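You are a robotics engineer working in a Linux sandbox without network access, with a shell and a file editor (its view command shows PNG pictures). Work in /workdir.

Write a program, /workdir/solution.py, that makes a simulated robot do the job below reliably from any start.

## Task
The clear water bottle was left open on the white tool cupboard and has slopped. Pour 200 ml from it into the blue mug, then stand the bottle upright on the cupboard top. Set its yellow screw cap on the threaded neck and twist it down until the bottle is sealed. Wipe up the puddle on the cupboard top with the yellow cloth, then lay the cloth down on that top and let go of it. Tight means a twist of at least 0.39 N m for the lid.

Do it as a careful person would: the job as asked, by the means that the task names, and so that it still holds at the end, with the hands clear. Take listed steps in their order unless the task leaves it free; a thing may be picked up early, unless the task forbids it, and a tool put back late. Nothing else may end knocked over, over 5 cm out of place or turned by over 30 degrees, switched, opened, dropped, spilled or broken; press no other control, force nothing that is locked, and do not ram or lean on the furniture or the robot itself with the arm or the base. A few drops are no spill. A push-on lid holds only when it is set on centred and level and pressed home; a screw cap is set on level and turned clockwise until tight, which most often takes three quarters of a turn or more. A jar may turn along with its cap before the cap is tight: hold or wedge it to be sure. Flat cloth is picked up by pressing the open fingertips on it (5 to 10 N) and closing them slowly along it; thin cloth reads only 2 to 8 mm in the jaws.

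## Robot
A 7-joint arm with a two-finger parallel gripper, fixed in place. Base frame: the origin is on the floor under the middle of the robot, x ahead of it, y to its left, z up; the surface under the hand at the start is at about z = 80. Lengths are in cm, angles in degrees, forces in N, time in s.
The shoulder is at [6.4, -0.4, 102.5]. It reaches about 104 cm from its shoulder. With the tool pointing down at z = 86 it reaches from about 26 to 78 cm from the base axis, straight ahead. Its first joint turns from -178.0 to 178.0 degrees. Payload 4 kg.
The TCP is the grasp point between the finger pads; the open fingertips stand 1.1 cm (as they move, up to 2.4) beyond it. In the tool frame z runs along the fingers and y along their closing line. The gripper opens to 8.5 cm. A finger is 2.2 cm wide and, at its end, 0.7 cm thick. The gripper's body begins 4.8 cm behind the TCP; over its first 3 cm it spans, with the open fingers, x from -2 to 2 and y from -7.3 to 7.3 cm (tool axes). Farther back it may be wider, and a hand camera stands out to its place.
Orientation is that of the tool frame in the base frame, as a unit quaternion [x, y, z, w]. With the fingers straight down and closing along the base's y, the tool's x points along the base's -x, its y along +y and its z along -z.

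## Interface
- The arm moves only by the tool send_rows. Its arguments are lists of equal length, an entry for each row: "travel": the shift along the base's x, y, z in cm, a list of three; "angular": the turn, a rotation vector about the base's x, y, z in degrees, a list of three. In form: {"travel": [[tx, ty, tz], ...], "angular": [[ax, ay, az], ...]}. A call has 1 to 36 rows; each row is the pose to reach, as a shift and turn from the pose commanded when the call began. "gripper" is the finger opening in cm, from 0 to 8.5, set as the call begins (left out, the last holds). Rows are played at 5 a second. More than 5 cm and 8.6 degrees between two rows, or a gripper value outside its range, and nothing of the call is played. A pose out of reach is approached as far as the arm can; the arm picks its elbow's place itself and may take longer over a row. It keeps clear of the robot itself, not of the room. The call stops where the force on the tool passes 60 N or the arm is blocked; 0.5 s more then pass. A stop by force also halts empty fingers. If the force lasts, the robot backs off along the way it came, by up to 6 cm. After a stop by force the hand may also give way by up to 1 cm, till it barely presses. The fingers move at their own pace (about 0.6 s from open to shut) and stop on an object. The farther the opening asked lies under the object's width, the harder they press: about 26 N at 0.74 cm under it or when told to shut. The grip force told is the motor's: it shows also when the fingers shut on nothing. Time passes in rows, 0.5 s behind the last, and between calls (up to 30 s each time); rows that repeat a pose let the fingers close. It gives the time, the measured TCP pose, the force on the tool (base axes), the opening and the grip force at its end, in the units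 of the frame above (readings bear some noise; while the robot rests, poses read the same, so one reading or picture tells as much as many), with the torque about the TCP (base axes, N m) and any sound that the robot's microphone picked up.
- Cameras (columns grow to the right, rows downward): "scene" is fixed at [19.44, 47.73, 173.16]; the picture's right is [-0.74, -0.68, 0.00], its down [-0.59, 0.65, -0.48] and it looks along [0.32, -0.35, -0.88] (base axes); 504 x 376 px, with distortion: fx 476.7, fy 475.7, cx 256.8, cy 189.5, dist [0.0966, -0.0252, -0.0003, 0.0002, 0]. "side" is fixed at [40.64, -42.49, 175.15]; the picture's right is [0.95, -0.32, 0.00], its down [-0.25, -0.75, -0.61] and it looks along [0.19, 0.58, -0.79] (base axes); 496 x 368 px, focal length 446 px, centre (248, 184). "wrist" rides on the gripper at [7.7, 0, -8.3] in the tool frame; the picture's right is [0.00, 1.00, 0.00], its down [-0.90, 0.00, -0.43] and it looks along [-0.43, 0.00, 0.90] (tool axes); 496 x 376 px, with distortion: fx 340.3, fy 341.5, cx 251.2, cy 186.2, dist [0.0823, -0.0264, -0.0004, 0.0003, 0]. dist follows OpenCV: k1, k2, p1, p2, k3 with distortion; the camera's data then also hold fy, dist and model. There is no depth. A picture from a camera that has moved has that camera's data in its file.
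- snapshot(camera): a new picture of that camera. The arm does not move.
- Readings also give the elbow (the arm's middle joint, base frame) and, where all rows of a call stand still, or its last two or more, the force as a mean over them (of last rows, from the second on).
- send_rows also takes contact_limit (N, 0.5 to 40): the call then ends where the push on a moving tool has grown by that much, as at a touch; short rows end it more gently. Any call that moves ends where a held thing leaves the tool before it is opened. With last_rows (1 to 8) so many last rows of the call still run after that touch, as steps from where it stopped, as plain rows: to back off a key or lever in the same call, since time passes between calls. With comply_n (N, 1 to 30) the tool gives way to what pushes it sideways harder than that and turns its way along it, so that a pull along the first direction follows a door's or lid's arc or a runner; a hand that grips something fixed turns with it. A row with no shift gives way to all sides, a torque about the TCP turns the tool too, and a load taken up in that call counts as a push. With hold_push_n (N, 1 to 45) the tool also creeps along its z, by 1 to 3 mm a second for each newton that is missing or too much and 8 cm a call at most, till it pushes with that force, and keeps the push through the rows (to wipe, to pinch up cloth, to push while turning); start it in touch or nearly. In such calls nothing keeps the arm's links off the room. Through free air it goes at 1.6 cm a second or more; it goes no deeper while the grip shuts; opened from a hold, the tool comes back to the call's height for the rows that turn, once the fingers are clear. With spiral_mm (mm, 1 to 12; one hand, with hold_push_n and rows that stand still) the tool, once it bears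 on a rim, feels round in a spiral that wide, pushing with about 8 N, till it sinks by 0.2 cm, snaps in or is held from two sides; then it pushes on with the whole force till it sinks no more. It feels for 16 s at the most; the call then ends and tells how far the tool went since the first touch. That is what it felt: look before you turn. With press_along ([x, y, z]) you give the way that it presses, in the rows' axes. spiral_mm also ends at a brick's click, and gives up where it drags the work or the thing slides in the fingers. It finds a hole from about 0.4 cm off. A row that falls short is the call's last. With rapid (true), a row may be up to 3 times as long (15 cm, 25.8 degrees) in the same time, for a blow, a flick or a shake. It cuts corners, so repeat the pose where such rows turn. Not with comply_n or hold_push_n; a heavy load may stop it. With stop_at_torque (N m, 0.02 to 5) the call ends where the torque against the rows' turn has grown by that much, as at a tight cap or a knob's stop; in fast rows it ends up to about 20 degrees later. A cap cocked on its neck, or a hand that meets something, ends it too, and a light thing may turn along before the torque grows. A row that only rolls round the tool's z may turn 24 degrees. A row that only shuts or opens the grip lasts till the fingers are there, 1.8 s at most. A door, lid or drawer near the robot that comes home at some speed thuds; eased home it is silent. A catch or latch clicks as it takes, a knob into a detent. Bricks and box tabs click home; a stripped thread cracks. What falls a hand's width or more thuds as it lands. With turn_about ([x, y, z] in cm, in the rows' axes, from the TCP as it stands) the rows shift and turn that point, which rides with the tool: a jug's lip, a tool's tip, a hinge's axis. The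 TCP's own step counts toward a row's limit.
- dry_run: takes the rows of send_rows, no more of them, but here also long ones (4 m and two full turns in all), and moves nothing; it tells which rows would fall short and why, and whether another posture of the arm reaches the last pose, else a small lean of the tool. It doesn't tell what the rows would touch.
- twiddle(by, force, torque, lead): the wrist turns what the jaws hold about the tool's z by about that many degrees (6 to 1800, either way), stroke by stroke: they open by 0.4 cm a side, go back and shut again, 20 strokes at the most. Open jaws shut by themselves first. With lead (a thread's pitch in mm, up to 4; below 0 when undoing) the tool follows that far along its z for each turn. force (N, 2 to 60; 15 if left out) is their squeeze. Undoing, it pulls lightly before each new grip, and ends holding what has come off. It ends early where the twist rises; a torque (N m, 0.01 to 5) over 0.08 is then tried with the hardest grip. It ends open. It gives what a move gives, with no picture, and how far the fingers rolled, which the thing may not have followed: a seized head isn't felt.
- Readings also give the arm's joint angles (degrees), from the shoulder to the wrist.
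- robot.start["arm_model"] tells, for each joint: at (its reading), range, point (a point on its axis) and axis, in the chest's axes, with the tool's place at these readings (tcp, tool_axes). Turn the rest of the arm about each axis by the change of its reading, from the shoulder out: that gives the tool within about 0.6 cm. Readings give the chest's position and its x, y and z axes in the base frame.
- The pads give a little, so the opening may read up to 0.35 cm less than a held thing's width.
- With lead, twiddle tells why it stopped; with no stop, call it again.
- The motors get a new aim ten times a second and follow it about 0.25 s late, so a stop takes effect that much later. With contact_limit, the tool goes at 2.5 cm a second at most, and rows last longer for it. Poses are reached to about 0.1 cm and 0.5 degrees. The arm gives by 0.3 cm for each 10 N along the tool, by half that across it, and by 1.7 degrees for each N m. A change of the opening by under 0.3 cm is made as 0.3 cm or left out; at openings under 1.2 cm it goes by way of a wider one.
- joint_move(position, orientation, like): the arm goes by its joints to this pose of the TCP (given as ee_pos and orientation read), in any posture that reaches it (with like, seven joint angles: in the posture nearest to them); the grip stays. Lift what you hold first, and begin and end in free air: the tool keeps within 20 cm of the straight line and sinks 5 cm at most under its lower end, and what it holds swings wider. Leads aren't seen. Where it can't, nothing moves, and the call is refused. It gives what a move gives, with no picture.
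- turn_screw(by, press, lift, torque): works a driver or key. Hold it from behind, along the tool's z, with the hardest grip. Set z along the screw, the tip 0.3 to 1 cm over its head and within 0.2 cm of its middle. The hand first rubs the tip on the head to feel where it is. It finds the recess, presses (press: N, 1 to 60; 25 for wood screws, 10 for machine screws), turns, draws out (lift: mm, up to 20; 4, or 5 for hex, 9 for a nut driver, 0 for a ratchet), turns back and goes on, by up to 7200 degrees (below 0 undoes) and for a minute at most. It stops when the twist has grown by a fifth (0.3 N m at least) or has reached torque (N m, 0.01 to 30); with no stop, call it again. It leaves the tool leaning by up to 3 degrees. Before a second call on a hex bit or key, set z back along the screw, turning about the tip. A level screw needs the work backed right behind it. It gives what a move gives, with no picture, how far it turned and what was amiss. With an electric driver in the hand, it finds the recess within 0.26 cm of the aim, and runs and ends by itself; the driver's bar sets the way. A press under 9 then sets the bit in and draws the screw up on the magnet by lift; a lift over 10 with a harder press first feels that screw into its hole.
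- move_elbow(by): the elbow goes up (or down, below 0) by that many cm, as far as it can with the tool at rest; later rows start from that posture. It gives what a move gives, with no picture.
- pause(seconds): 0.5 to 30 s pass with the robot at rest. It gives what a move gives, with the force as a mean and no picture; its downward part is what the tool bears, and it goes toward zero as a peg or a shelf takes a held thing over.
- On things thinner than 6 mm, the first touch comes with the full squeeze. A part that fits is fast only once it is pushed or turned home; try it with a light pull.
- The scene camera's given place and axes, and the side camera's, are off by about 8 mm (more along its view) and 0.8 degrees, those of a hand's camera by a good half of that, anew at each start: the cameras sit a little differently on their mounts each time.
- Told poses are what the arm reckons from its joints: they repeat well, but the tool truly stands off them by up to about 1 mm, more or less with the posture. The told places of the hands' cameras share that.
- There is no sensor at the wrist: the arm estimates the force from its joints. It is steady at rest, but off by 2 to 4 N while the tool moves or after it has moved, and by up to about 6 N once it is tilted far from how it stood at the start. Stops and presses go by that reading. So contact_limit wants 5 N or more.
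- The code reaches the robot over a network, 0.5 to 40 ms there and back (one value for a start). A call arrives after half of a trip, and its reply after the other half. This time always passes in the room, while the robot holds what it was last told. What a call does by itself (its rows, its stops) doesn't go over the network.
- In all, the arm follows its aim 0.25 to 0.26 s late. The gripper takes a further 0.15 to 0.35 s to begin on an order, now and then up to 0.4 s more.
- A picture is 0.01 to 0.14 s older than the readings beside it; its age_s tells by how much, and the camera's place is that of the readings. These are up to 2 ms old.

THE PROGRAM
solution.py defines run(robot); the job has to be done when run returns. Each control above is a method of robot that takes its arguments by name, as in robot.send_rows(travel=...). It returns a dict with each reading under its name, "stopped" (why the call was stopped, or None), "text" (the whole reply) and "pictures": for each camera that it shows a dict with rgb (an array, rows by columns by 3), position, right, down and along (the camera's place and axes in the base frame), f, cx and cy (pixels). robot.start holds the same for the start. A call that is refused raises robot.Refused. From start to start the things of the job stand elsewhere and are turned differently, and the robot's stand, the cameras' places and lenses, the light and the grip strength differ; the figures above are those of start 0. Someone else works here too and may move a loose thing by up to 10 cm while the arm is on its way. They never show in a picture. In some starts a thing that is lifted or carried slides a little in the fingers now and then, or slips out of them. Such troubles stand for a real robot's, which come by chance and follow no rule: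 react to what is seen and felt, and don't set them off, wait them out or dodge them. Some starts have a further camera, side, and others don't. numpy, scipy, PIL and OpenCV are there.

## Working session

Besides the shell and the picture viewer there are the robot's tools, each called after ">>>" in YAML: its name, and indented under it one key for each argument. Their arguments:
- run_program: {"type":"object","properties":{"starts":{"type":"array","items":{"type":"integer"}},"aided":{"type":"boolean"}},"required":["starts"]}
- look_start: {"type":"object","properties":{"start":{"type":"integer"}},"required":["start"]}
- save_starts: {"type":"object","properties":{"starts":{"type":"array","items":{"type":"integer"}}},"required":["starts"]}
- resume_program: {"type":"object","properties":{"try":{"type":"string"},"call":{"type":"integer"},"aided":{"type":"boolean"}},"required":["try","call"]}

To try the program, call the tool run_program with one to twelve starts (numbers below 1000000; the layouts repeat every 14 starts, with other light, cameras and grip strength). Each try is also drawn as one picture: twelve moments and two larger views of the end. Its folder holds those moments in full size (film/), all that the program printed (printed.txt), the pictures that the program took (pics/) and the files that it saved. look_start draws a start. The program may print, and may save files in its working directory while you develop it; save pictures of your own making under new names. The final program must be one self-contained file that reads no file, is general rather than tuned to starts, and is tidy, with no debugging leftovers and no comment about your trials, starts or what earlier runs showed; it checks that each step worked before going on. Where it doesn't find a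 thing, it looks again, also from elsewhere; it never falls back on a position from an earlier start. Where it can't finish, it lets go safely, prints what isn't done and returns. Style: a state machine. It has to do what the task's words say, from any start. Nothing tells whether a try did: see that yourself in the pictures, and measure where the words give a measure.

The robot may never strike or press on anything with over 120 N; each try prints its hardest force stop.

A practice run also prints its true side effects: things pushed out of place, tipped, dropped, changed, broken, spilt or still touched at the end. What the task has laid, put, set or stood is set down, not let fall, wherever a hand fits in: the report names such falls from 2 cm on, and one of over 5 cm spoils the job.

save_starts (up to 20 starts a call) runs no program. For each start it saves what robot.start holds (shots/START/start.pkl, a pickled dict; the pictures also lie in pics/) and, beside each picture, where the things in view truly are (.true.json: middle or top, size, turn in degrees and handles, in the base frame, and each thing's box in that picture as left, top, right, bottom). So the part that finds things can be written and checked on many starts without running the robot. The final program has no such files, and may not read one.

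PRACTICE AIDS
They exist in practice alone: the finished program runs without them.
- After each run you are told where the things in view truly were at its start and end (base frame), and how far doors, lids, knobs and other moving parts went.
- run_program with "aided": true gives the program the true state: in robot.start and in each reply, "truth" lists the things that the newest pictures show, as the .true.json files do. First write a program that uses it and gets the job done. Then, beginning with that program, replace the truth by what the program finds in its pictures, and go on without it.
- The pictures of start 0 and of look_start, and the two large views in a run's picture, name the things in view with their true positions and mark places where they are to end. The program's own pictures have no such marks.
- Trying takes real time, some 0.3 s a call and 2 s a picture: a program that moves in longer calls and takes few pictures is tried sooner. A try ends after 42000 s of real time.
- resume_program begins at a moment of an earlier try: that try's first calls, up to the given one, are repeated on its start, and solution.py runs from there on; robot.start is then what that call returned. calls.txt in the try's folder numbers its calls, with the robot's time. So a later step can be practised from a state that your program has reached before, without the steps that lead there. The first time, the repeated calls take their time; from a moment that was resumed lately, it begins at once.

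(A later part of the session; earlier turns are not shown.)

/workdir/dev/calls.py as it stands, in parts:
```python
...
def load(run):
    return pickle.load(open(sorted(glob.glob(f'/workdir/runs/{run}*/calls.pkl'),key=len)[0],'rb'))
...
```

```bash
cd /workdir; cat runs/038_start0/log.txt; echo; cat runs/038_start3/log.txt; ls runs/038_start0 runs/038_start0/pics | head -60; cat dev/calls.py dev/replay.py dev/hybrid.py
```

```text
survey #1-11 t=18 cpu=3 | cap 0.20 mug 0.40 bottle 0.18 tape 0.28
take_bottle #12-21 t=36 cpu=1 | cap 0.14 mug 0.43 tape 0.19 inhand [ 0.09  0.07 -0.03]
stand_bottle #44-51 t=73 cpu=1 | cap 0.14 mug 0.43 tape 0.19 bottle 0.10
check_mug #52-55 t=79 cpu=1 | cap 0.18 mug 0.27 tape 0.27 bottle 0.17 ML 209 left 167
take_cap #56-65 t=98 cpu=1 | mug 0.26 tape 0.27 bottle 0.16
set_cap #66-71 t=108 cpu=0 | mug 0.27 tape 0.25 bottle 0.07 REL -45.0 lid z 101.3
thread_cap #72-98 t=161 cpu=0 | mug 0.27 tape 0.25 bottle 0.04 REL -160.0 lid z 101.0
tighten_cap #99-103 t=169 cpu=1 | mug 0.28 tape 0.26 bottle 0.03 REL -160.0 lid z 101.0
tighten_cap #104-109 t=178 cpu=1 | mug 0.28 tape 0.26 bottle 0.03 REL -160.0 lid z 101.0
tighten_cap #110-115 t=186 cpu=1 | mug 0.28 tape 0.26 bottle 0.03 REL -160.0 lid z 101.0
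tighten_cap #116-121 t=195 cpu=1 | mug 0.28 tape 0.26 bottle 0.03 REL -160.0 lid z 101.0
tighten_cap #122-127 t=204 cpu=1 | mug 0.28 tape 0.26 bottle 0.03 REL -160.0 lid z 101.0
tighten_cap #128-133 t=212 cpu=1 | mug 0.29 tape 0.26 bottle 0.03 REL -160.0 lid z 101.0
tighten_cap #134-139 t=221 cpu=1 | mug 0.29 tape 0.26 bottle 0.03 REL -160.0 lid z 101.0
tighten_cap #140-145 t=230 cpu=1 | mug 0.28 tape 0.26 bottle 0.03 REL -160.0 lid z 101.0

survey #1-10 t=19 cpu=3 | cap 0.17 mug 0.52 tape 0.25 bottle 0.34
take_bottle #11-20 t=36 cpu=1 | cap 0.11 mug 0.49 tape 0.13 inhand [ 0.09 -0.06  0.05]
release_bottle #41-47 t=79 cpu=1 | cap 0.02 mug 0.36 tape 0.10 bottle 0.20
take_bottle #48-55 t=95 cpu=0 | cap 0.01 mug 0.36 tape 0.08 inhand [ 0.34 -0.08 -0.14]
release_bottle #56-62 t=114 cpu=0 | cap 0.05 mug 0.28 tape 0.09 bottle 0.24
take_bottle #63-70 t=129 cpu=0 | cap 0.06 mug 0.27 tape 0.06 inhand [ 0.43 -0.09 -0.01]
release_bottle #71-77 t=148 cpu=0 | cap 0.07 mug 0.23 tape 0.03 bottle 0.50
take_bottle #78-87 t=165 cpu=1 | cap 0.07 mug 0.22 tape 0.03 inhand [ 0.26 -0.09 -0.32]
stand_bottle #88-95 t=177 cpu=1 | cap 0.07 mug 0.22 tape 0.03 bottle 0.31
check_mug #96-99 t=182 cpu=1 | cap 0.12 mug 0.22 tape 0.06 bottle 0.31 ML 209 left 165
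take_cap #100-109 t=201 cpu=1 | mug 0.32 tape 0.13 bottle 0.18
set_cap #110-116 t=210 cpu=0 | mug 0.34 tape 0.13 bottle 0.18 REL 164.0 lid z 103.4
set_cap #117-122 t=218 cpu=0 | mug 0.35 tape 0.14 bottle 0.07 REL 162.0 lid z 101.3
thread_cap #123-151 t=274 cpu=0 | mug 0.35 tape 0.14 bottle 0.14 REL 45.0 lid z 101.0
tighten_cap #152-156 t=281 cpu=1 | mug 0.36 tape 0.15 bottle 0.14 REL 45.0 lid z 101.0
tighten_cap #157-162 t=290 cpu=1 | mug 0.37 tape 0.16 bottle 0.14 REL 45.0 lid z 101.0
tighten_cap #163-168 t=298 cpu=1 | mug 0.37 tape 0.16 bottle 0.14 REL 45.0 lid z 101.0
tighten_cap #169-174 t=306 cpu=1 | mug 0.38 tape 0.16 bottle 0.14 REL 45.0 lid z 101.0
tighten_cap #175-180 t=314 cpu=1 | mug 0.38 tape 0.16 bottle 0.14 REL 45.0 lid z 101.0
tighten_cap #181-186 t=322 cpu=1 | mug 0.39 tape 0.16 bottle 0.13 REL 45.0 lid z 101.0
tighten_cap #187-192 t=330 cpu=1 | mug 0.39 tape 0.16 bottle 0.13 REL 45.0 lid z 101.0
tighten_cap #193-198 t=338 cpu=1 | mug 0.39 tape 0.16 bottle 0.13 REL 45.0 lid z 101.0
runs/038_start0:
calls.pkl
calls.txt
film
film.png
log.txt
pics
printed.txt
solution.py

runs/038_start0/pics:
000_scene.json
000_scene.png
000_side.json
000_side.png
000_wrist.json
000_wrist.png
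003_wrist.json
003_wrist.png
005_wrist.json
005_wrist.png
008_wrist.json
008_wrist.png
012_wrist.json
012_wrist.png
013_scene.json
013_scene.png
014_side.json
014_side.png
018_wrist.json
018_wrist.png
024_wrist.json
024_wrist.png
026_wrist.json
026_wrist.png
029_wrist.json
029_wrist.png
031_wrist.json
031_wrist.png
034_wrist.json
034_wrist.png
035_scene.json
035_scene.png
036_side.json
036_side.png
053_wrist.json
053_wrist.png
055_wrist.json
055_wrist.png
057_wrist.json
057_wrist.png
062_wrist.json
062_wrist.png
065_wrist.json
065_wrist.png
067_wrist.json
067_wrist.png
075_wrist.json
075_wrist.png
078_wrist.json
"""calls.py run from to : prints the calls"""
import sys,pickle,glob,numpy as np
from scipy.spatial.transform import Rotation as Ro
np.set_printoptions(precision=2,suppress=True,linewidth=220)
def load(run):
    return pickle.load(open(sorted(glob.glob(f'/workdir/runs/{run}*/calls.pkl'),key=len)[0],'rb'))
if __name__=='__main__':
  d=load(sys.argv[1]); a,b=int(sys.argv[2]),int(sys.argv[3])
  for c in d['calls'][a-1:b]:
    k=c['args']; o={x:(round(v,1) if isinstance(v,float) else v) for x,v in k.items() if x not in('travel','angular','position','orientation','like','press_along')}
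    s='%d %s %s r%d %s'%(c['n'],c['state'][:8],c['call'][:5],len(k.get('travel',[])),' '.join('%s=%s'%(x[:4],v) for x,v in o.items()))
    if 'ee_pos' in c and c['call']!='snapshot':
        s+=' t%.1f p%s F%s T%s w%.2f g%.0f'%(c['time'],np.array(c['ee_pos']),np.array(c.get('mean force',c['force'])),np.array(c['wrist_torque']),c['grip_width'],c['grasp_force'])
        if c['stopped']: s+=' STOP '+c['stopped'][:30]
    print(s)
"""replays the recorded replies of a run to the present program"""
import sys,pickle; sys.path[:0]=['/workdir/src','/workdir/dev']
from harness import *
class End(Exception): pass
class Replay:
    class Refused(Exception): pass
    def __init__(s,run,upto=9999):
        d=pickle.load(open(f'/workdir/runs/{run}/calls.pkl','rb')); s.start=d['start']; s.calls=d['calls'][:upto]; s.i=0
    def __getattr__(s,name):
        def f(**k):
            if s.i>=len(s.calls) or s.calls[s.i]['call']!=name: raise End(name,k)
            c=dict(s.calls[s.i]); s.i+=1
            if 'refused' in c: raise s.Refused(c['refused'])
            if name=='snapshot': c['pictures']={k['camera']:c['pic']}
            c['truth']=list(c['truth'].values())
            return c
        return f
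def replay(run,upto=9999):
    spy,job=make(Replay(run,upto))
    try: job.run(); return job,None
    except End as e: return job,e.args
"""replays the first calls of a run, then goes on with the live robot (for resume_program)"""
from replay import *
class Hybrid:
    def __init__(s,run,n,live):
        s.rep=Replay(run,n); s.live=live; s.start=s.rep.start; s.Refused=live.Refused; s.rep.Refused=live.Refused; s.n=n
    def __getattr__(s,name):
        return getattr(s.rep if s.rep.i<s.n else s.live,name)
```

```bash
cd /workdir; python3 dev/calls.py 038_start0 22 43; python3 dev/calls.py 038_start0 96 110; echo; python3 dev/calls.py 038_start3 11 116; ls runs/038_start0/pics/*.png | tail -16
```

```text
22 take_bot send_ r5  t38.0 p[54.72 33.38 92.24] F[ 2.   1.1 -4.6] T[ 0.11 -0.03  0.06] w5.81 g14
23 take_bot snaps r0 came=wrist
24 take_bot send_ r4  t39.4 p[50.55 34.93 92.31] F[ 2.1  1.1 -4.5] T[ 0.14 -0.05 -0.02] w5.81 g14
25 take_bot snaps r0 came=wrist
26 take_bot send_ r20  t44.1 p[50.65 35.96 91.27] F[-0.6  1.5 -4.1] T[0.14 0.09 0.  ] w5.81 g14
27 take_bot snaps r0 came=wrist
28 take_bot snaps r0 came=scene
29 take_bot snaps r0 came=side
30 take_bot send_ r5  t46.0 p[50.62 35.81 91.87] F[ 1.8  1.9 -6.3] T[ 0.07 -0.19 -0.12] w5.81 g14
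31 take_bot pause r0 seco=0.5 t47.1 p[50.61 35.82 91.85] F[ 1.8   1.86 -6.19] T[ 0.08 -0.18 -0.1 ] w5.81 g14
32 take_bot pause r0 seco=0.5 t48.1 p[50.61 35.83 91.86] F[ 1.79  1.87 -6.08] T[ 0.07 -0.16 -0.1 ] w5.81 g15
33 take_bot pause r0 seco=0.5 t49.2 p[50.61 35.82 91.86] F[ 1.77  1.87 -6.02] T[ 0.07 -0.18 -0.09] w5.81 g15
34 take_bot pause r0 seco=0.5 t50.2 p[50.61 35.82 91.86] F[ 1.76  1.87 -5.96] T[ 0.06 -0.18 -0.12] w5.81 g14
35 take_bot send_ r3  t51.4 p[50.75 35.98 92.55] F[-1.1  0.3 -4.9] T[ 0.08 -0.31  0.2 ] w5.81 g15
36 take_bot pause r0 seco=0.5 t52.4 p[50.72 35.98 92.54] F[-1.13  0.36 -4.59] T[ 0.06 -0.31  0.18] w5.81 g15
37 take_bot pause r0 seco=0.5 t53.5 p[50.72 35.98 92.55] F[-1.12  0.37 -4.22] T[ 0.06 -0.31  0.19] w5.81 g14
38 take_bot pause r0 seco=0.5 t54.5 p[50.72 35.98 92.55] F[-1.15  0.39 -4.01] T[ 0.05 -0.32  0.19] w5.81 g14
39 take_bot pause r0 seco=0.5 t55.5 p[50.72 35.98 92.55] F[-1.18  0.39 -3.88] T[ 0.05 -0.35  0.16] w5.81 g15
40 take_bot send_ r1  t56.3 p[50.6  36.   92.79] F[ 1.4 -0.3 -2. ] T[ 0.09 -0.03  0.15] w5.81 g15
41 take_bot send_ r9  t58.6 p[50.68 35.84 91.16] F[ 2.  -0.2 -2.2] T[0.15 0.03 0.14] w5.81 g14
42 take_bot send_ r18  t62.8 p[50.58 34.9  92.31] F[-0.3  1.5 -4.3] T[ 0.05 -0.33 -0.03] w5.81 g14
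43 take_bot snaps r0 came=wrist
96 thread_c send_ r17  t160.0 p[ 58.72  29.02 102.67] F[2.6 0.9 0.1] T[-0.07  0.37  0.26] w4.63 g0
97 thread_c send_ r4  t161.3 p[ 55.94  25.64 107.28] F[ 3.1  1.8 -1.4] T[ 0.01  0.43 -0.01] w4.63 g0
98 thread_c snaps r0 came=wrist
99 tighten_ joint r0  t164.9 p[ 55.83  28.55 107.83] F[-0.1 -0.4 -0.8] T[ 0.09  0.01 -0.04] w4.63 g0
100 tighten_ snaps r0 came=wrist
101 tighten_ joint r0  t167.7 p[ 47.58  24.2  118.58] F[ 2.7  1.  -0.4] T[0.13 0.33 0.06] w4.63 g0
102 tighten_ send_ r2 grip=8.5 t169.2 p[ 47.57  24.2  118.58] F[ 2.72  0.94 -0.34] T[0.12 0.34 0.06] w8.52 g0
103 tighten_ snaps r0 came=wrist
104 tighten_ joint r0  t172.1 p[ 55.84  28.55 107.83] F[ 0.8 -0.2 -0.6] T[0.12 0.15 0.14] w8.52 g0
105 tighten_ send_ r2 grip=4.6 t173.4 p[ 55.8   28.6  107.84] F[ 0.67 -0.45 -1.04] T[0.19 0.14 0.14] w4.63 g0
106 tighten_ snaps r0 came=wrist
107 tighten_ joint r0  t176.2 p[ 47.55  24.21 118.5 ] F[ 1.4  0.4 -1. ] T[0.21 0.21 0.11] w4.63 g0
108 tighten_ send_ r2 grip=8.5 t177.7 p[ 47.56  24.21 118.53] F[ 1.51  0.38 -0.9 ] T[0.21 0.2  0.12] w8.52 g0
109 tighten_ snaps r0 came=wrist
110 tighten_ joint r0  t180.7 p[ 55.82  28.6  107.87] F[ 1.7  1.2 -1.1] T[-0.2   0.23  0.03] w8.52 g0

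11 take_bot joint r0  t25.1 p[ 53.79  32.14 126.17] F[1.5 1.  0.6] T[-0.01  0.18  0.18] w8.53 g0
12 take_bot joint r0  t28.1 p[ 51.64  31.34 101.51] F[4.  0.2 0.6] T[0.1  0.37 0.06] w8.53 g0
13 take_bot snaps r0 came=wrist
14 take_bot send_ r5  t29.8 p[55.05 31.31 90.5 ] F[2.2 0.8 0.9] T[ 0.19  0.32 -0.05] w8.53 g0
15 take_bot send_ r6  t31.5 p[60.56 30.94 90.5 ] F[ 2.2  1.1 -0.4] T[ 0.13  0.1  -0.04] w8.53 g0
16 take_bot send_ r5 grip=5.3 t33.6 p[60.6  31.05 90.57] F[2.43 1.41 0.73] T[ 0.11 -0.07 -0.11] w5.75 g18
17 take_bot send_ r2  t34.6 p[60.54 30.93 92.14] F[ 2.   1.8 -4.9] T[ 0.16 -0.1  -0.37] w5.75 g17
18 take_bot snaps r0 came=wrist
19 take_bot send_ r5  t36.2 p[55.13 31.34 92.42] F[ 2.   0.8 -3.8] T[ 0.26  0.16 -0.05] w5.75 g17
20 take_bot snaps r0 came=wrist
21 take_bot send_ r5  t37.9 p[49.37 32.71 92.31] F[ 2.2  2.7 -4.7] T[ 0.12  0.12 -0.29] w5.75 g18
22 take_bot snaps r0 came=wrist
23 take_bot send_ r4  t39.3 p[44.86 33.93 92.29] F[ 3.5  1.6 -3.8] T[ 0.18  0.19 -0.17] w5.75 g18
24 take_bot snaps r0 came=wrist
25 take_bot send_ r20  t44.0 p[44.95 35.01 91.3 ] F[ 2.4  1.  -3. ] T[ 0.31  0.19 -0.18] w5.75 g18
26 take_bot snaps r0 came=wrist
27 take_bot snaps r0 came=scene
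28 take_bot snaps r0 came=side
29 take_bot send_ r5  t45.8 p[44.93 34.87 91.73] F[ 2.6  0.9 -2.9] T[ 0.29  0.04 -0.15] w5.75 g19
30 take_bot pause r0 seco=0.5 t46.8 p[44.94 34.87 91.77] F[ 2.62  0.83 -2.7 ] T[ 0.28  0.05 -0.15] w5.75 g18
31 take_bot pause r0 seco=0.5 t47.8 p[44.94 34.86 91.76] F[ 2.63  0.86 -2.49] T[ 0.28  0.04 -0.16] w5.75 g18
32 take_bot pause r0 seco=0.5 t48.8 p[44.94 34.87 91.76] F[ 2.63  0.86 -2.35] T[ 0.29  0.05 -0.17] w5.75 g18
33 take_bot pause r0 seco=0.5 t49.8 p[44.94 34.86 91.77] F[ 2.61  0.87 -2.27] T[ 0.28  0.05 -0.17] w5.75 g18
34 take_bot send_ r2  t50.7 p[44.96 34.89 92.34] F[ 2.5  1.8 -2.6] T[ 0.27  0.07 -0.37] w5.75 g18
35 take_bot pause r0 seco=0.5 t51.7 p[44.96 34.88 92.34] F[ 2.56  1.82 -2.34] T[ 0.26  0.09 -0.36] w5.75 g18
36 take_bot pause r0 seco=0.5 t52.7 p[44.96 34.88 92.34] F[ 2.59  1.82 -2.04] T[ 0.25  0.08 -0.36] w5.75 g18
37 take_bot pause r0 seco=0.5 t53.8 p[44.96 34.88 92.34] F[ 2.6   1.8  -1.84] T[ 0.25  0.09 -0.37] w5.75 g18
38 take_bot send_ r9  t56.3 p[44.87 34.91 91.17] F[ 2.3 -0.4 -2.1] T[0.26 0.03 0.11] w5.75 g18
39 take_bot send_ r18  t60.4 p[44.86 34.   92.38] F[ 3.1  2.3 -0.6] T[ 0.27  0.34 -0.35] w5.75 g17
40 take_bot snaps r0 came=wrist
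41 release_ send_ r17 cont=6.0 t64.4 p[44.91 34.01 96.56] F[ 2.1  0.8 -2. ] T[ 0.19  0.01 -0.04] w5.75 g17
42 release_ send_ r4 grip=8.5 t66.1 p[44.91 34.01 96.55] F[ 2.04  0.93 -0.28] T[ 0.14  0.   -0.01] w8.53 g0
43 release_ send_ r9  t68.4 p[ 35.84  34.83 107.65] F[2.  1.6 0.1] T[ 0.19  0.17 -0.21] w8.53 g0
44 release_ joint r0  t73.5 p[ 14.34  64.48 115.33] F[-0.6 -0.1 -1.1] T[0.15 0.08 0.13] w8.53 g0
45 release_ joint r0  t76.2 p[ 15.66  53.03 111.74] F[-1.8 -1.4 -1.4] T[ 0.23 -0.11 -0.1 ] w8.53 g0
46 release_ joint r0  t79.0 p[ 32.1   31.67 118.58] F[1.3 0.8 1.1] T[-0.03  0.24 -0.11] w8.53 g0
47 release_ snaps r0 came=wrist
48 take_bot joint r0  t83.9 p[ 14.42  63.02 107.67] F[-1.7 -0.6 -0.7] T[-0.04 -0.08 -0.08] w8.53 g0
49 take_bot joint r0  t88.5 p[ 36.22  34.62 101.5 ] F[3.6 2.4 0.8] T[ 0.1   0.31 -0.35] w8.53 g0
50 take_bot snaps r0 came=wrist
51 take_bot send_ r5  t90.1 p[39.74 34.41 90.46] F[1.7 0.8 1.7] T[ 0.13  0.41 -0.03] w8.53 g0
52 take_bot send_ r6  t91.8 p[45.25 33.98 90.57] F[2.4 1.8 1.5] T[ 0.01  0.22 -0.22] w8.53 g0
53 take_bot send_ r5 grip=5.3 t93.9 p[45.23 33.98 90.59] F[2.54 1.88 2.34] T[ 0.13  0.29 -0.22] w5.75 g17
54 take_bot send_ r2  t94.8 p[45.18 34.12 92.24] F[ 3.   2.1 -2.1] T[ 0.1   0.29 -0.25] w5.75 g17
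55 take_bot snaps r0 came=wrist
56 release_ send_ r18 cont=6.0 t99.0 p[45.21 34.12 96.7 ] F[ 1.6  2.1 -1. ] T[ 0.17  0.13 -0.31] w5.75 g16
57 release_ send_ r4 grip=8.5 t100.8 p[45.21 34.12 96.7 ] F[1.69 2.33 0.58] T[ 0.09  0.11 -0.32] w8.53 g0
58 release_ send_ r10  t103.3 p[ 36.19  34.57 107.72] F[2.5 1.8 1.6] T[ 0.17  0.27 -0.26] w8.53 g0
59 release_ joint r0  t108.2 p[ 14.93  63.08 113.68] F[ 0.4 -0.3 -1.3] T[0.15 0.06 0.22] w8.53 g0
60 release_ joint r0  t110.8 p[ 16.57  52.01 111.09] F[-1.3 -0.9 -0.2] T[ 0.06 -0.12 -0.14] w8.53 g0
61 release_ joint r0  t113.5 p[ 32.46  31.76 118.57] F[1.  1.2 1.7] T[-0.14  0.46 -0.01] w8.53 g0
62 release_ snaps r0 came=wrist
63 take_bot joint r0  t118.3 p[ 14.79  63.26 107.79] F[-1.9 -1.  -1. ] T[ 0.2  -0.02  0.02] w8.53 g0
64 take_bot joint r0  t122.9 p[ 36.19  34.8  101.49] F[2.5 1.1 0.5] T[ 0.15  0.24 -0.06] w8.53 g0
65 take_bot snaps r0 came=wrist
66 take_bot send_ r5  t124.6 p[39.82 34.54 90.5 ] F[1.8 0.9 1.6] T[ 0.2   0.29 -0.11] w8.53 g0
67 take_bot send_ r6  t126.3 p[45.15 34.25 90.47] F[2.2 1.2 0.3] T[ 0.17  0.18 -0.15] w8.53 g0
68 take_bot send_ r5 grip=5.3 t128.2 p[45.13 34.26 90.58] F[2.34 1.24 1.09] T[ 0.09  0.17 -0.2 ] w5.75 g17
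69 take_bot send_ r2  t129.1 p[45.23 34.21 92.28] F[ 2.5  3.4 -0.3] T[ 0.18  0.39 -0.38] w5.71 g17
70 take_bot snaps r0 came=wrist
71 release_ send_ r18 cont=6.0 t133.3 p[45.24 34.25 96.64] F[ 2.   1.  -0.7] T[ 0.1   0.26 -0.12] w5.71 g18
72 release_ send_ r4 grip=8.5 t135.0 p[45.23 34.27 96.64] F[2.17 0.97 0.8 ] T[ 0.11  0.25 -0.13] w8.53 g0
73 release_ send_ r9  t137.3 p[ 36.25  34.74 107.69] F[3.  2.2 0.1] T[ 0.14  0.11 -0.38] w8.53 g0
74 release_ joint r0  t142.2 p[ 15.03  63.31 113.77] F[-1.   0.  -2.2] T[0.05 0.13 0.05] w8.53 g0
75 release_ joint r0  t144.8 p[ 16.62  52.18 111.15] F[-2.  -0.6 -0.9] T[ 0.15 -0.11 -0.04] w8.53 g0
76 release_ joint r0  t147.5 p[ 32.49  31.86 118.62] F[ 1.3 -0.8  1.4] T[0.08 0.26 0.12] w8.47 g0
77 release_ snaps r0 came=wrist
78 take_bot joint r0  t152.4 p[ 15.62  63.6  108.1 ] F[-1.4 -2.  -3. ] T[ 0.37 -0.03 -0.16] w8.53 g0
79 take_bot joint r0  t156.9 p[ 37.16  35.49 101.51] F[1.6 1.3 1.8] T[ 0.03  0.36 -0.18] w8.53 g0
80 take_bot snaps r0 came=wrist
81 take_bot send_ r5  t158.6 p[40.68 35.27 90.45] F[0.9 1.2 3. ] T[ 0.18  0.55 -0.11] w8.53 g0
82 take_bot send_ r6  t160.3 p[46.17 35.01 90.56] F[2.1 1.6 1.6] T[ 0.05  0.43 -0.25] w8.53 g0
83 take_bot send_ r5 grip=5.3 t162.4 p[46.15 35.   90.58] F[2.07 1.49 2.26] T[-0.03  0.4  -0.28] w5.81 g19
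84 take_bot send_ r2  t163.3 p[46.19 35.08 92.24] F[1.3 1.1 0.5] T[ 0.16  0.33 -0.2 ] w5.71 g16
85 take_bot snaps r0 came=wrist
86 take_bot send_ r5  t164.9 p[40.66 35.3  92.29] F[ 1.9  2.3 -1.4] T[ 0.1   0.09 -0.15] w5.71 g17
87 take_bot snaps r0 came=wrist
88 stand_bo send_ r7  t167.2 p[48.81 33.9  92.29] F[ 2.   2.3 -0.5] T[ 0.11  0.22 -0.28] w5.71 g16
89 stand_bo snaps r0 came=wrist
90 stand_bo send_ r6  t169.1 p[55.68 32.71 92.32] F[1.  3.5 0.9] T[ 0.03  0.53 -0.39] w5.71 g17
91 stand_bo snaps r0 came=wrist
92 stand_bo send_ r9 cont=6.0 t171.5 p[55.59 32.81 90.44] F[2.9 1.9 3.1] T[ 0.2   0.14 -0.03] w5.71 g17
93 stand_bo send_ r4 grip=8.5 t174.1 p[55.57 32.81 90.45] F[2.91 1.5  1.  ] T[ 0.15  0.23 -0.05] w8.53 g0
94 stand_bo send_ r10  t176.6 p[ 46.6   32.75 101.28] F[1.8 1.8 1.8] T[ 0.07  0.29 -0.25] w8.53 g0
95 stand_bo snaps r0 came=wrist
96 check_mu joint r0  t179.0 p[35.14 41.88 95.39] F[ 0.7  0.5 -0.2] T[ 0.05  0.04 -0.01] w8.53 g0
97 check_mu snaps r0 came=wrist
98 check_mu joint r0  t181.6 p[34.24 44.58 95.41] F[1.8 1.1 1. ] T[ 0.2   0.2  -0.03] w8.53 g0
99 check_mu snaps r0 came=wrist
100 take_cap joint r0  t183.9 p[ 35.85  41.31 111.88] F[0.1 0.9 1.3] T[-0.04  0.27  0.07] w8.53 g0
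101 take_cap joint r0  t187.4 p[ 48.5   40.25 108.24] F[ 1.   1.4 -0.1] T[ 0.02  0.07 -0.01] w8.53 g0
102 take_cap joint r0  t191.0 p[39.74 12.74 96.83] F[-2.3 -1.7  0.2] T[ 0.25 -0.22 -0.1 ] w8.53 g0
103 take_cap joint r0  t192.8 p[55.27 13.57 89.22] F[-2.2  0.5  0.4] T[-0.17 -0.35 -0.1 ] w8.53 g0
104 take_cap send_ r2 grip=5.0 t194.3 p[55.27 13.57 89.24] F[-2.46  0.52  0.51] T[-0.14 -0.41 -0.17] w5.03 g0
105 take_cap snaps r0 came=wrist
106 take_cap send_ r6  t196.2 p[55.13 13.36 82.8 ] F[-1.4  1.5  0.2] T[-0.3  -0.29 -0.01] w5.03 g0
107 take_cap send_ r4 grip=2.5 t197.9 p[55.14 13.36 82.81] F[-1.43  1.45  0.24] T[-0.28 -0.28 -0.01] w3.13 g26
108 take_cap snaps r0 came=wrist
109 take_cap send_ r11  t200.7 p[ 55.21  13.61 107.39] F[-0.5 -0.3  0.7] T[ 0.1   0.03 -0.15] w3.13 g26
110 set_cap send_ r7  t202.6 p[ 51.36  28.68 107.27] F[ 0.6 -0.8 -0.1] T[0.09 0.02 0.  ] w3.13 g27
111 set_cap snaps r0 came=wrist
112 set_cap send_ r6  t204.5 p[ 54.22  32.16 104.76] F[-1.  -0.3  1.1] T[-0.03  0.03 -0.08] w3.13 g26
113 set_cap send_ r2  t205.4 p[ 54.23  32.03 104.67] F[-0.6  0.1  0.5] T[ 0.08 -0.08 -0.02] w3.13 g26
114 set_cap send_ r14 cont=6.0 t207.5 p[ 54.27  32.06 104.18] F[-1.  -1.5  2.2] T[ 0.27 -0.16  0.08] w3.13 g26 STOP stopped in row 8: the force on
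115 set_cap send_ r6 hold=8 t209.2 p[ 54.32  32.09 104.17] F[-1.52 -1.28  6.37] T[ 0.21 -0.36  0.05] w3.13 g26
116 set_cap send_ r1  t209.9 p[ 54.24  32.02 105.6 ] F[-1.1 -0.9  0.7] T[ 0.3  -0.16  0.07] w3.13 g26
runs/038_start0/pics/123_wrist.png
runs/038_start0/pics/126_wrist.png
runs/038_start0/pics/129_wrist.png
runs/038_start0/pics/133_wrist.png
runs/038_start0/pics/136_wrist.png
runs/038_start0/pics/140_wrist.png
runs/038_start0/pics/143_wrist.png
runs/038_start0/pics/146_wrist.png
runs/038_start0/pics/150_wrist.png
runs/038_start0/pics/153_wrist.png
runs/038_start0/pics/156_wrist.png
runs/038_start0/pics/160_wrist.png
runs/038_start0/pics/163_wrist.png
runs/038_start0/pics/166_wrist.png
runs/038_start0/pics/170_wrist.png
runs/038_start0/pics/173_wrist.png
```

```bash
cd /workdir; cat > dev/pics.py <<'EOF'
"""pics.py run name scale cols n n n : montage of the snapshots at these calls"""
import sys,cv2,numpy as np
from calls import load
d=load(sys.argv[1]); sc=float(sys.argv[3]); cols=int(sys.argv[4]); ims=[]
for n in map(int,sys.argv[5:]):
    c=d['calls'][n-1]; im=np.ascontiguousarray(np.asarray(c['pic']['rgb'])[...,::-1]); im=cv2.resize(im,(int(496*sc),int(376*sc)),interpolation=cv2.INTER_CUBIC)
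    cv2.putText(im,str(n),(4,16),0,0.55,(0,0,255),2); ims.append(im)
while len(ims)%cols: ims.append(ims[0]*0)
cv2.imwrite('/workdir/view/%s.png'%sys.argv[2],np.vstack([np.hstack(ims[i:i+cols]) for i in range(0,len(ims),cols)]))
EOF
python3 dev/pics.py 038_start3 a 0.7 4 18 26 40 55 70 85 87 111; python3 dev/pics.py 038_start0 b 0.8 3 98 100 103
python3 - <<'EOF'
import sys; sys.path.insert(0,'/workdir/dev')
from calls import *
d=load('038_start3')
for c in d['calls']:
    if c['call']=='snapshot' and 16<c['n']<96: print(c['n'],c['truth']['water bottle']['centre'],np.round(c['ee'][0],1))
EOF
```

```text
18 [60.6, 31.0, 92.2] [60.5 30.9 92.1]
20 [55.2, 31.4, 92.5] [55.1 31.3 92.4]
22 [49.4, 32.8, 92.4] [49.4 32.7 92.3]
24 [44.9, 34.0, 92.4] [44.9 33.9 92.3]
26 [45.0, 35.1, 91.3] [45.  35.  91.3]
27 [45.0, 35.1, 91.3] [45.  35.  91.3]
28 [45.0, 35.1, 91.3] [45.  35.  91.3]
40 [44.9, 34.1, 92.5] [44.9 34.  92.4]
47 [45.0, 34.1, 91.0] [ 32.1  31.7 118.6]
50 [45.0, 34.1, 91.0] [ 36.2  34.6 101.5]
55 [45.1, 34.2, 92.6] [45.2 34.1 92.2]
62 [45.0, 34.2, 91.0] [ 32.5  31.8 118.6]
65 [45.0, 34.2, 91.0] [ 36.2  34.8 101.5]
70 [45.3, 34.3, 92.7] [45.2 34.2 92.3]
77 [45.7, 34.8, 91.0] [ 32.5  31.9 118.6]
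80 [45.7, 34.8, 91.0] [ 37.2  35.5 101.5]
85 [45.9, 35.2, 92.6] [46.2 35.1 92.2]
87 [40.4, 35.4, 92.6] [40.7 35.3 92.3]
89 [48.5, 34.0, 92.6] [48.8 33.9 92.3]
91 [55.4, 32.8, 92.6] [55.7 32.7 92.3]
95 [54.8, 32.7, 90.6] [ 46.6  32.8 101.3]
```

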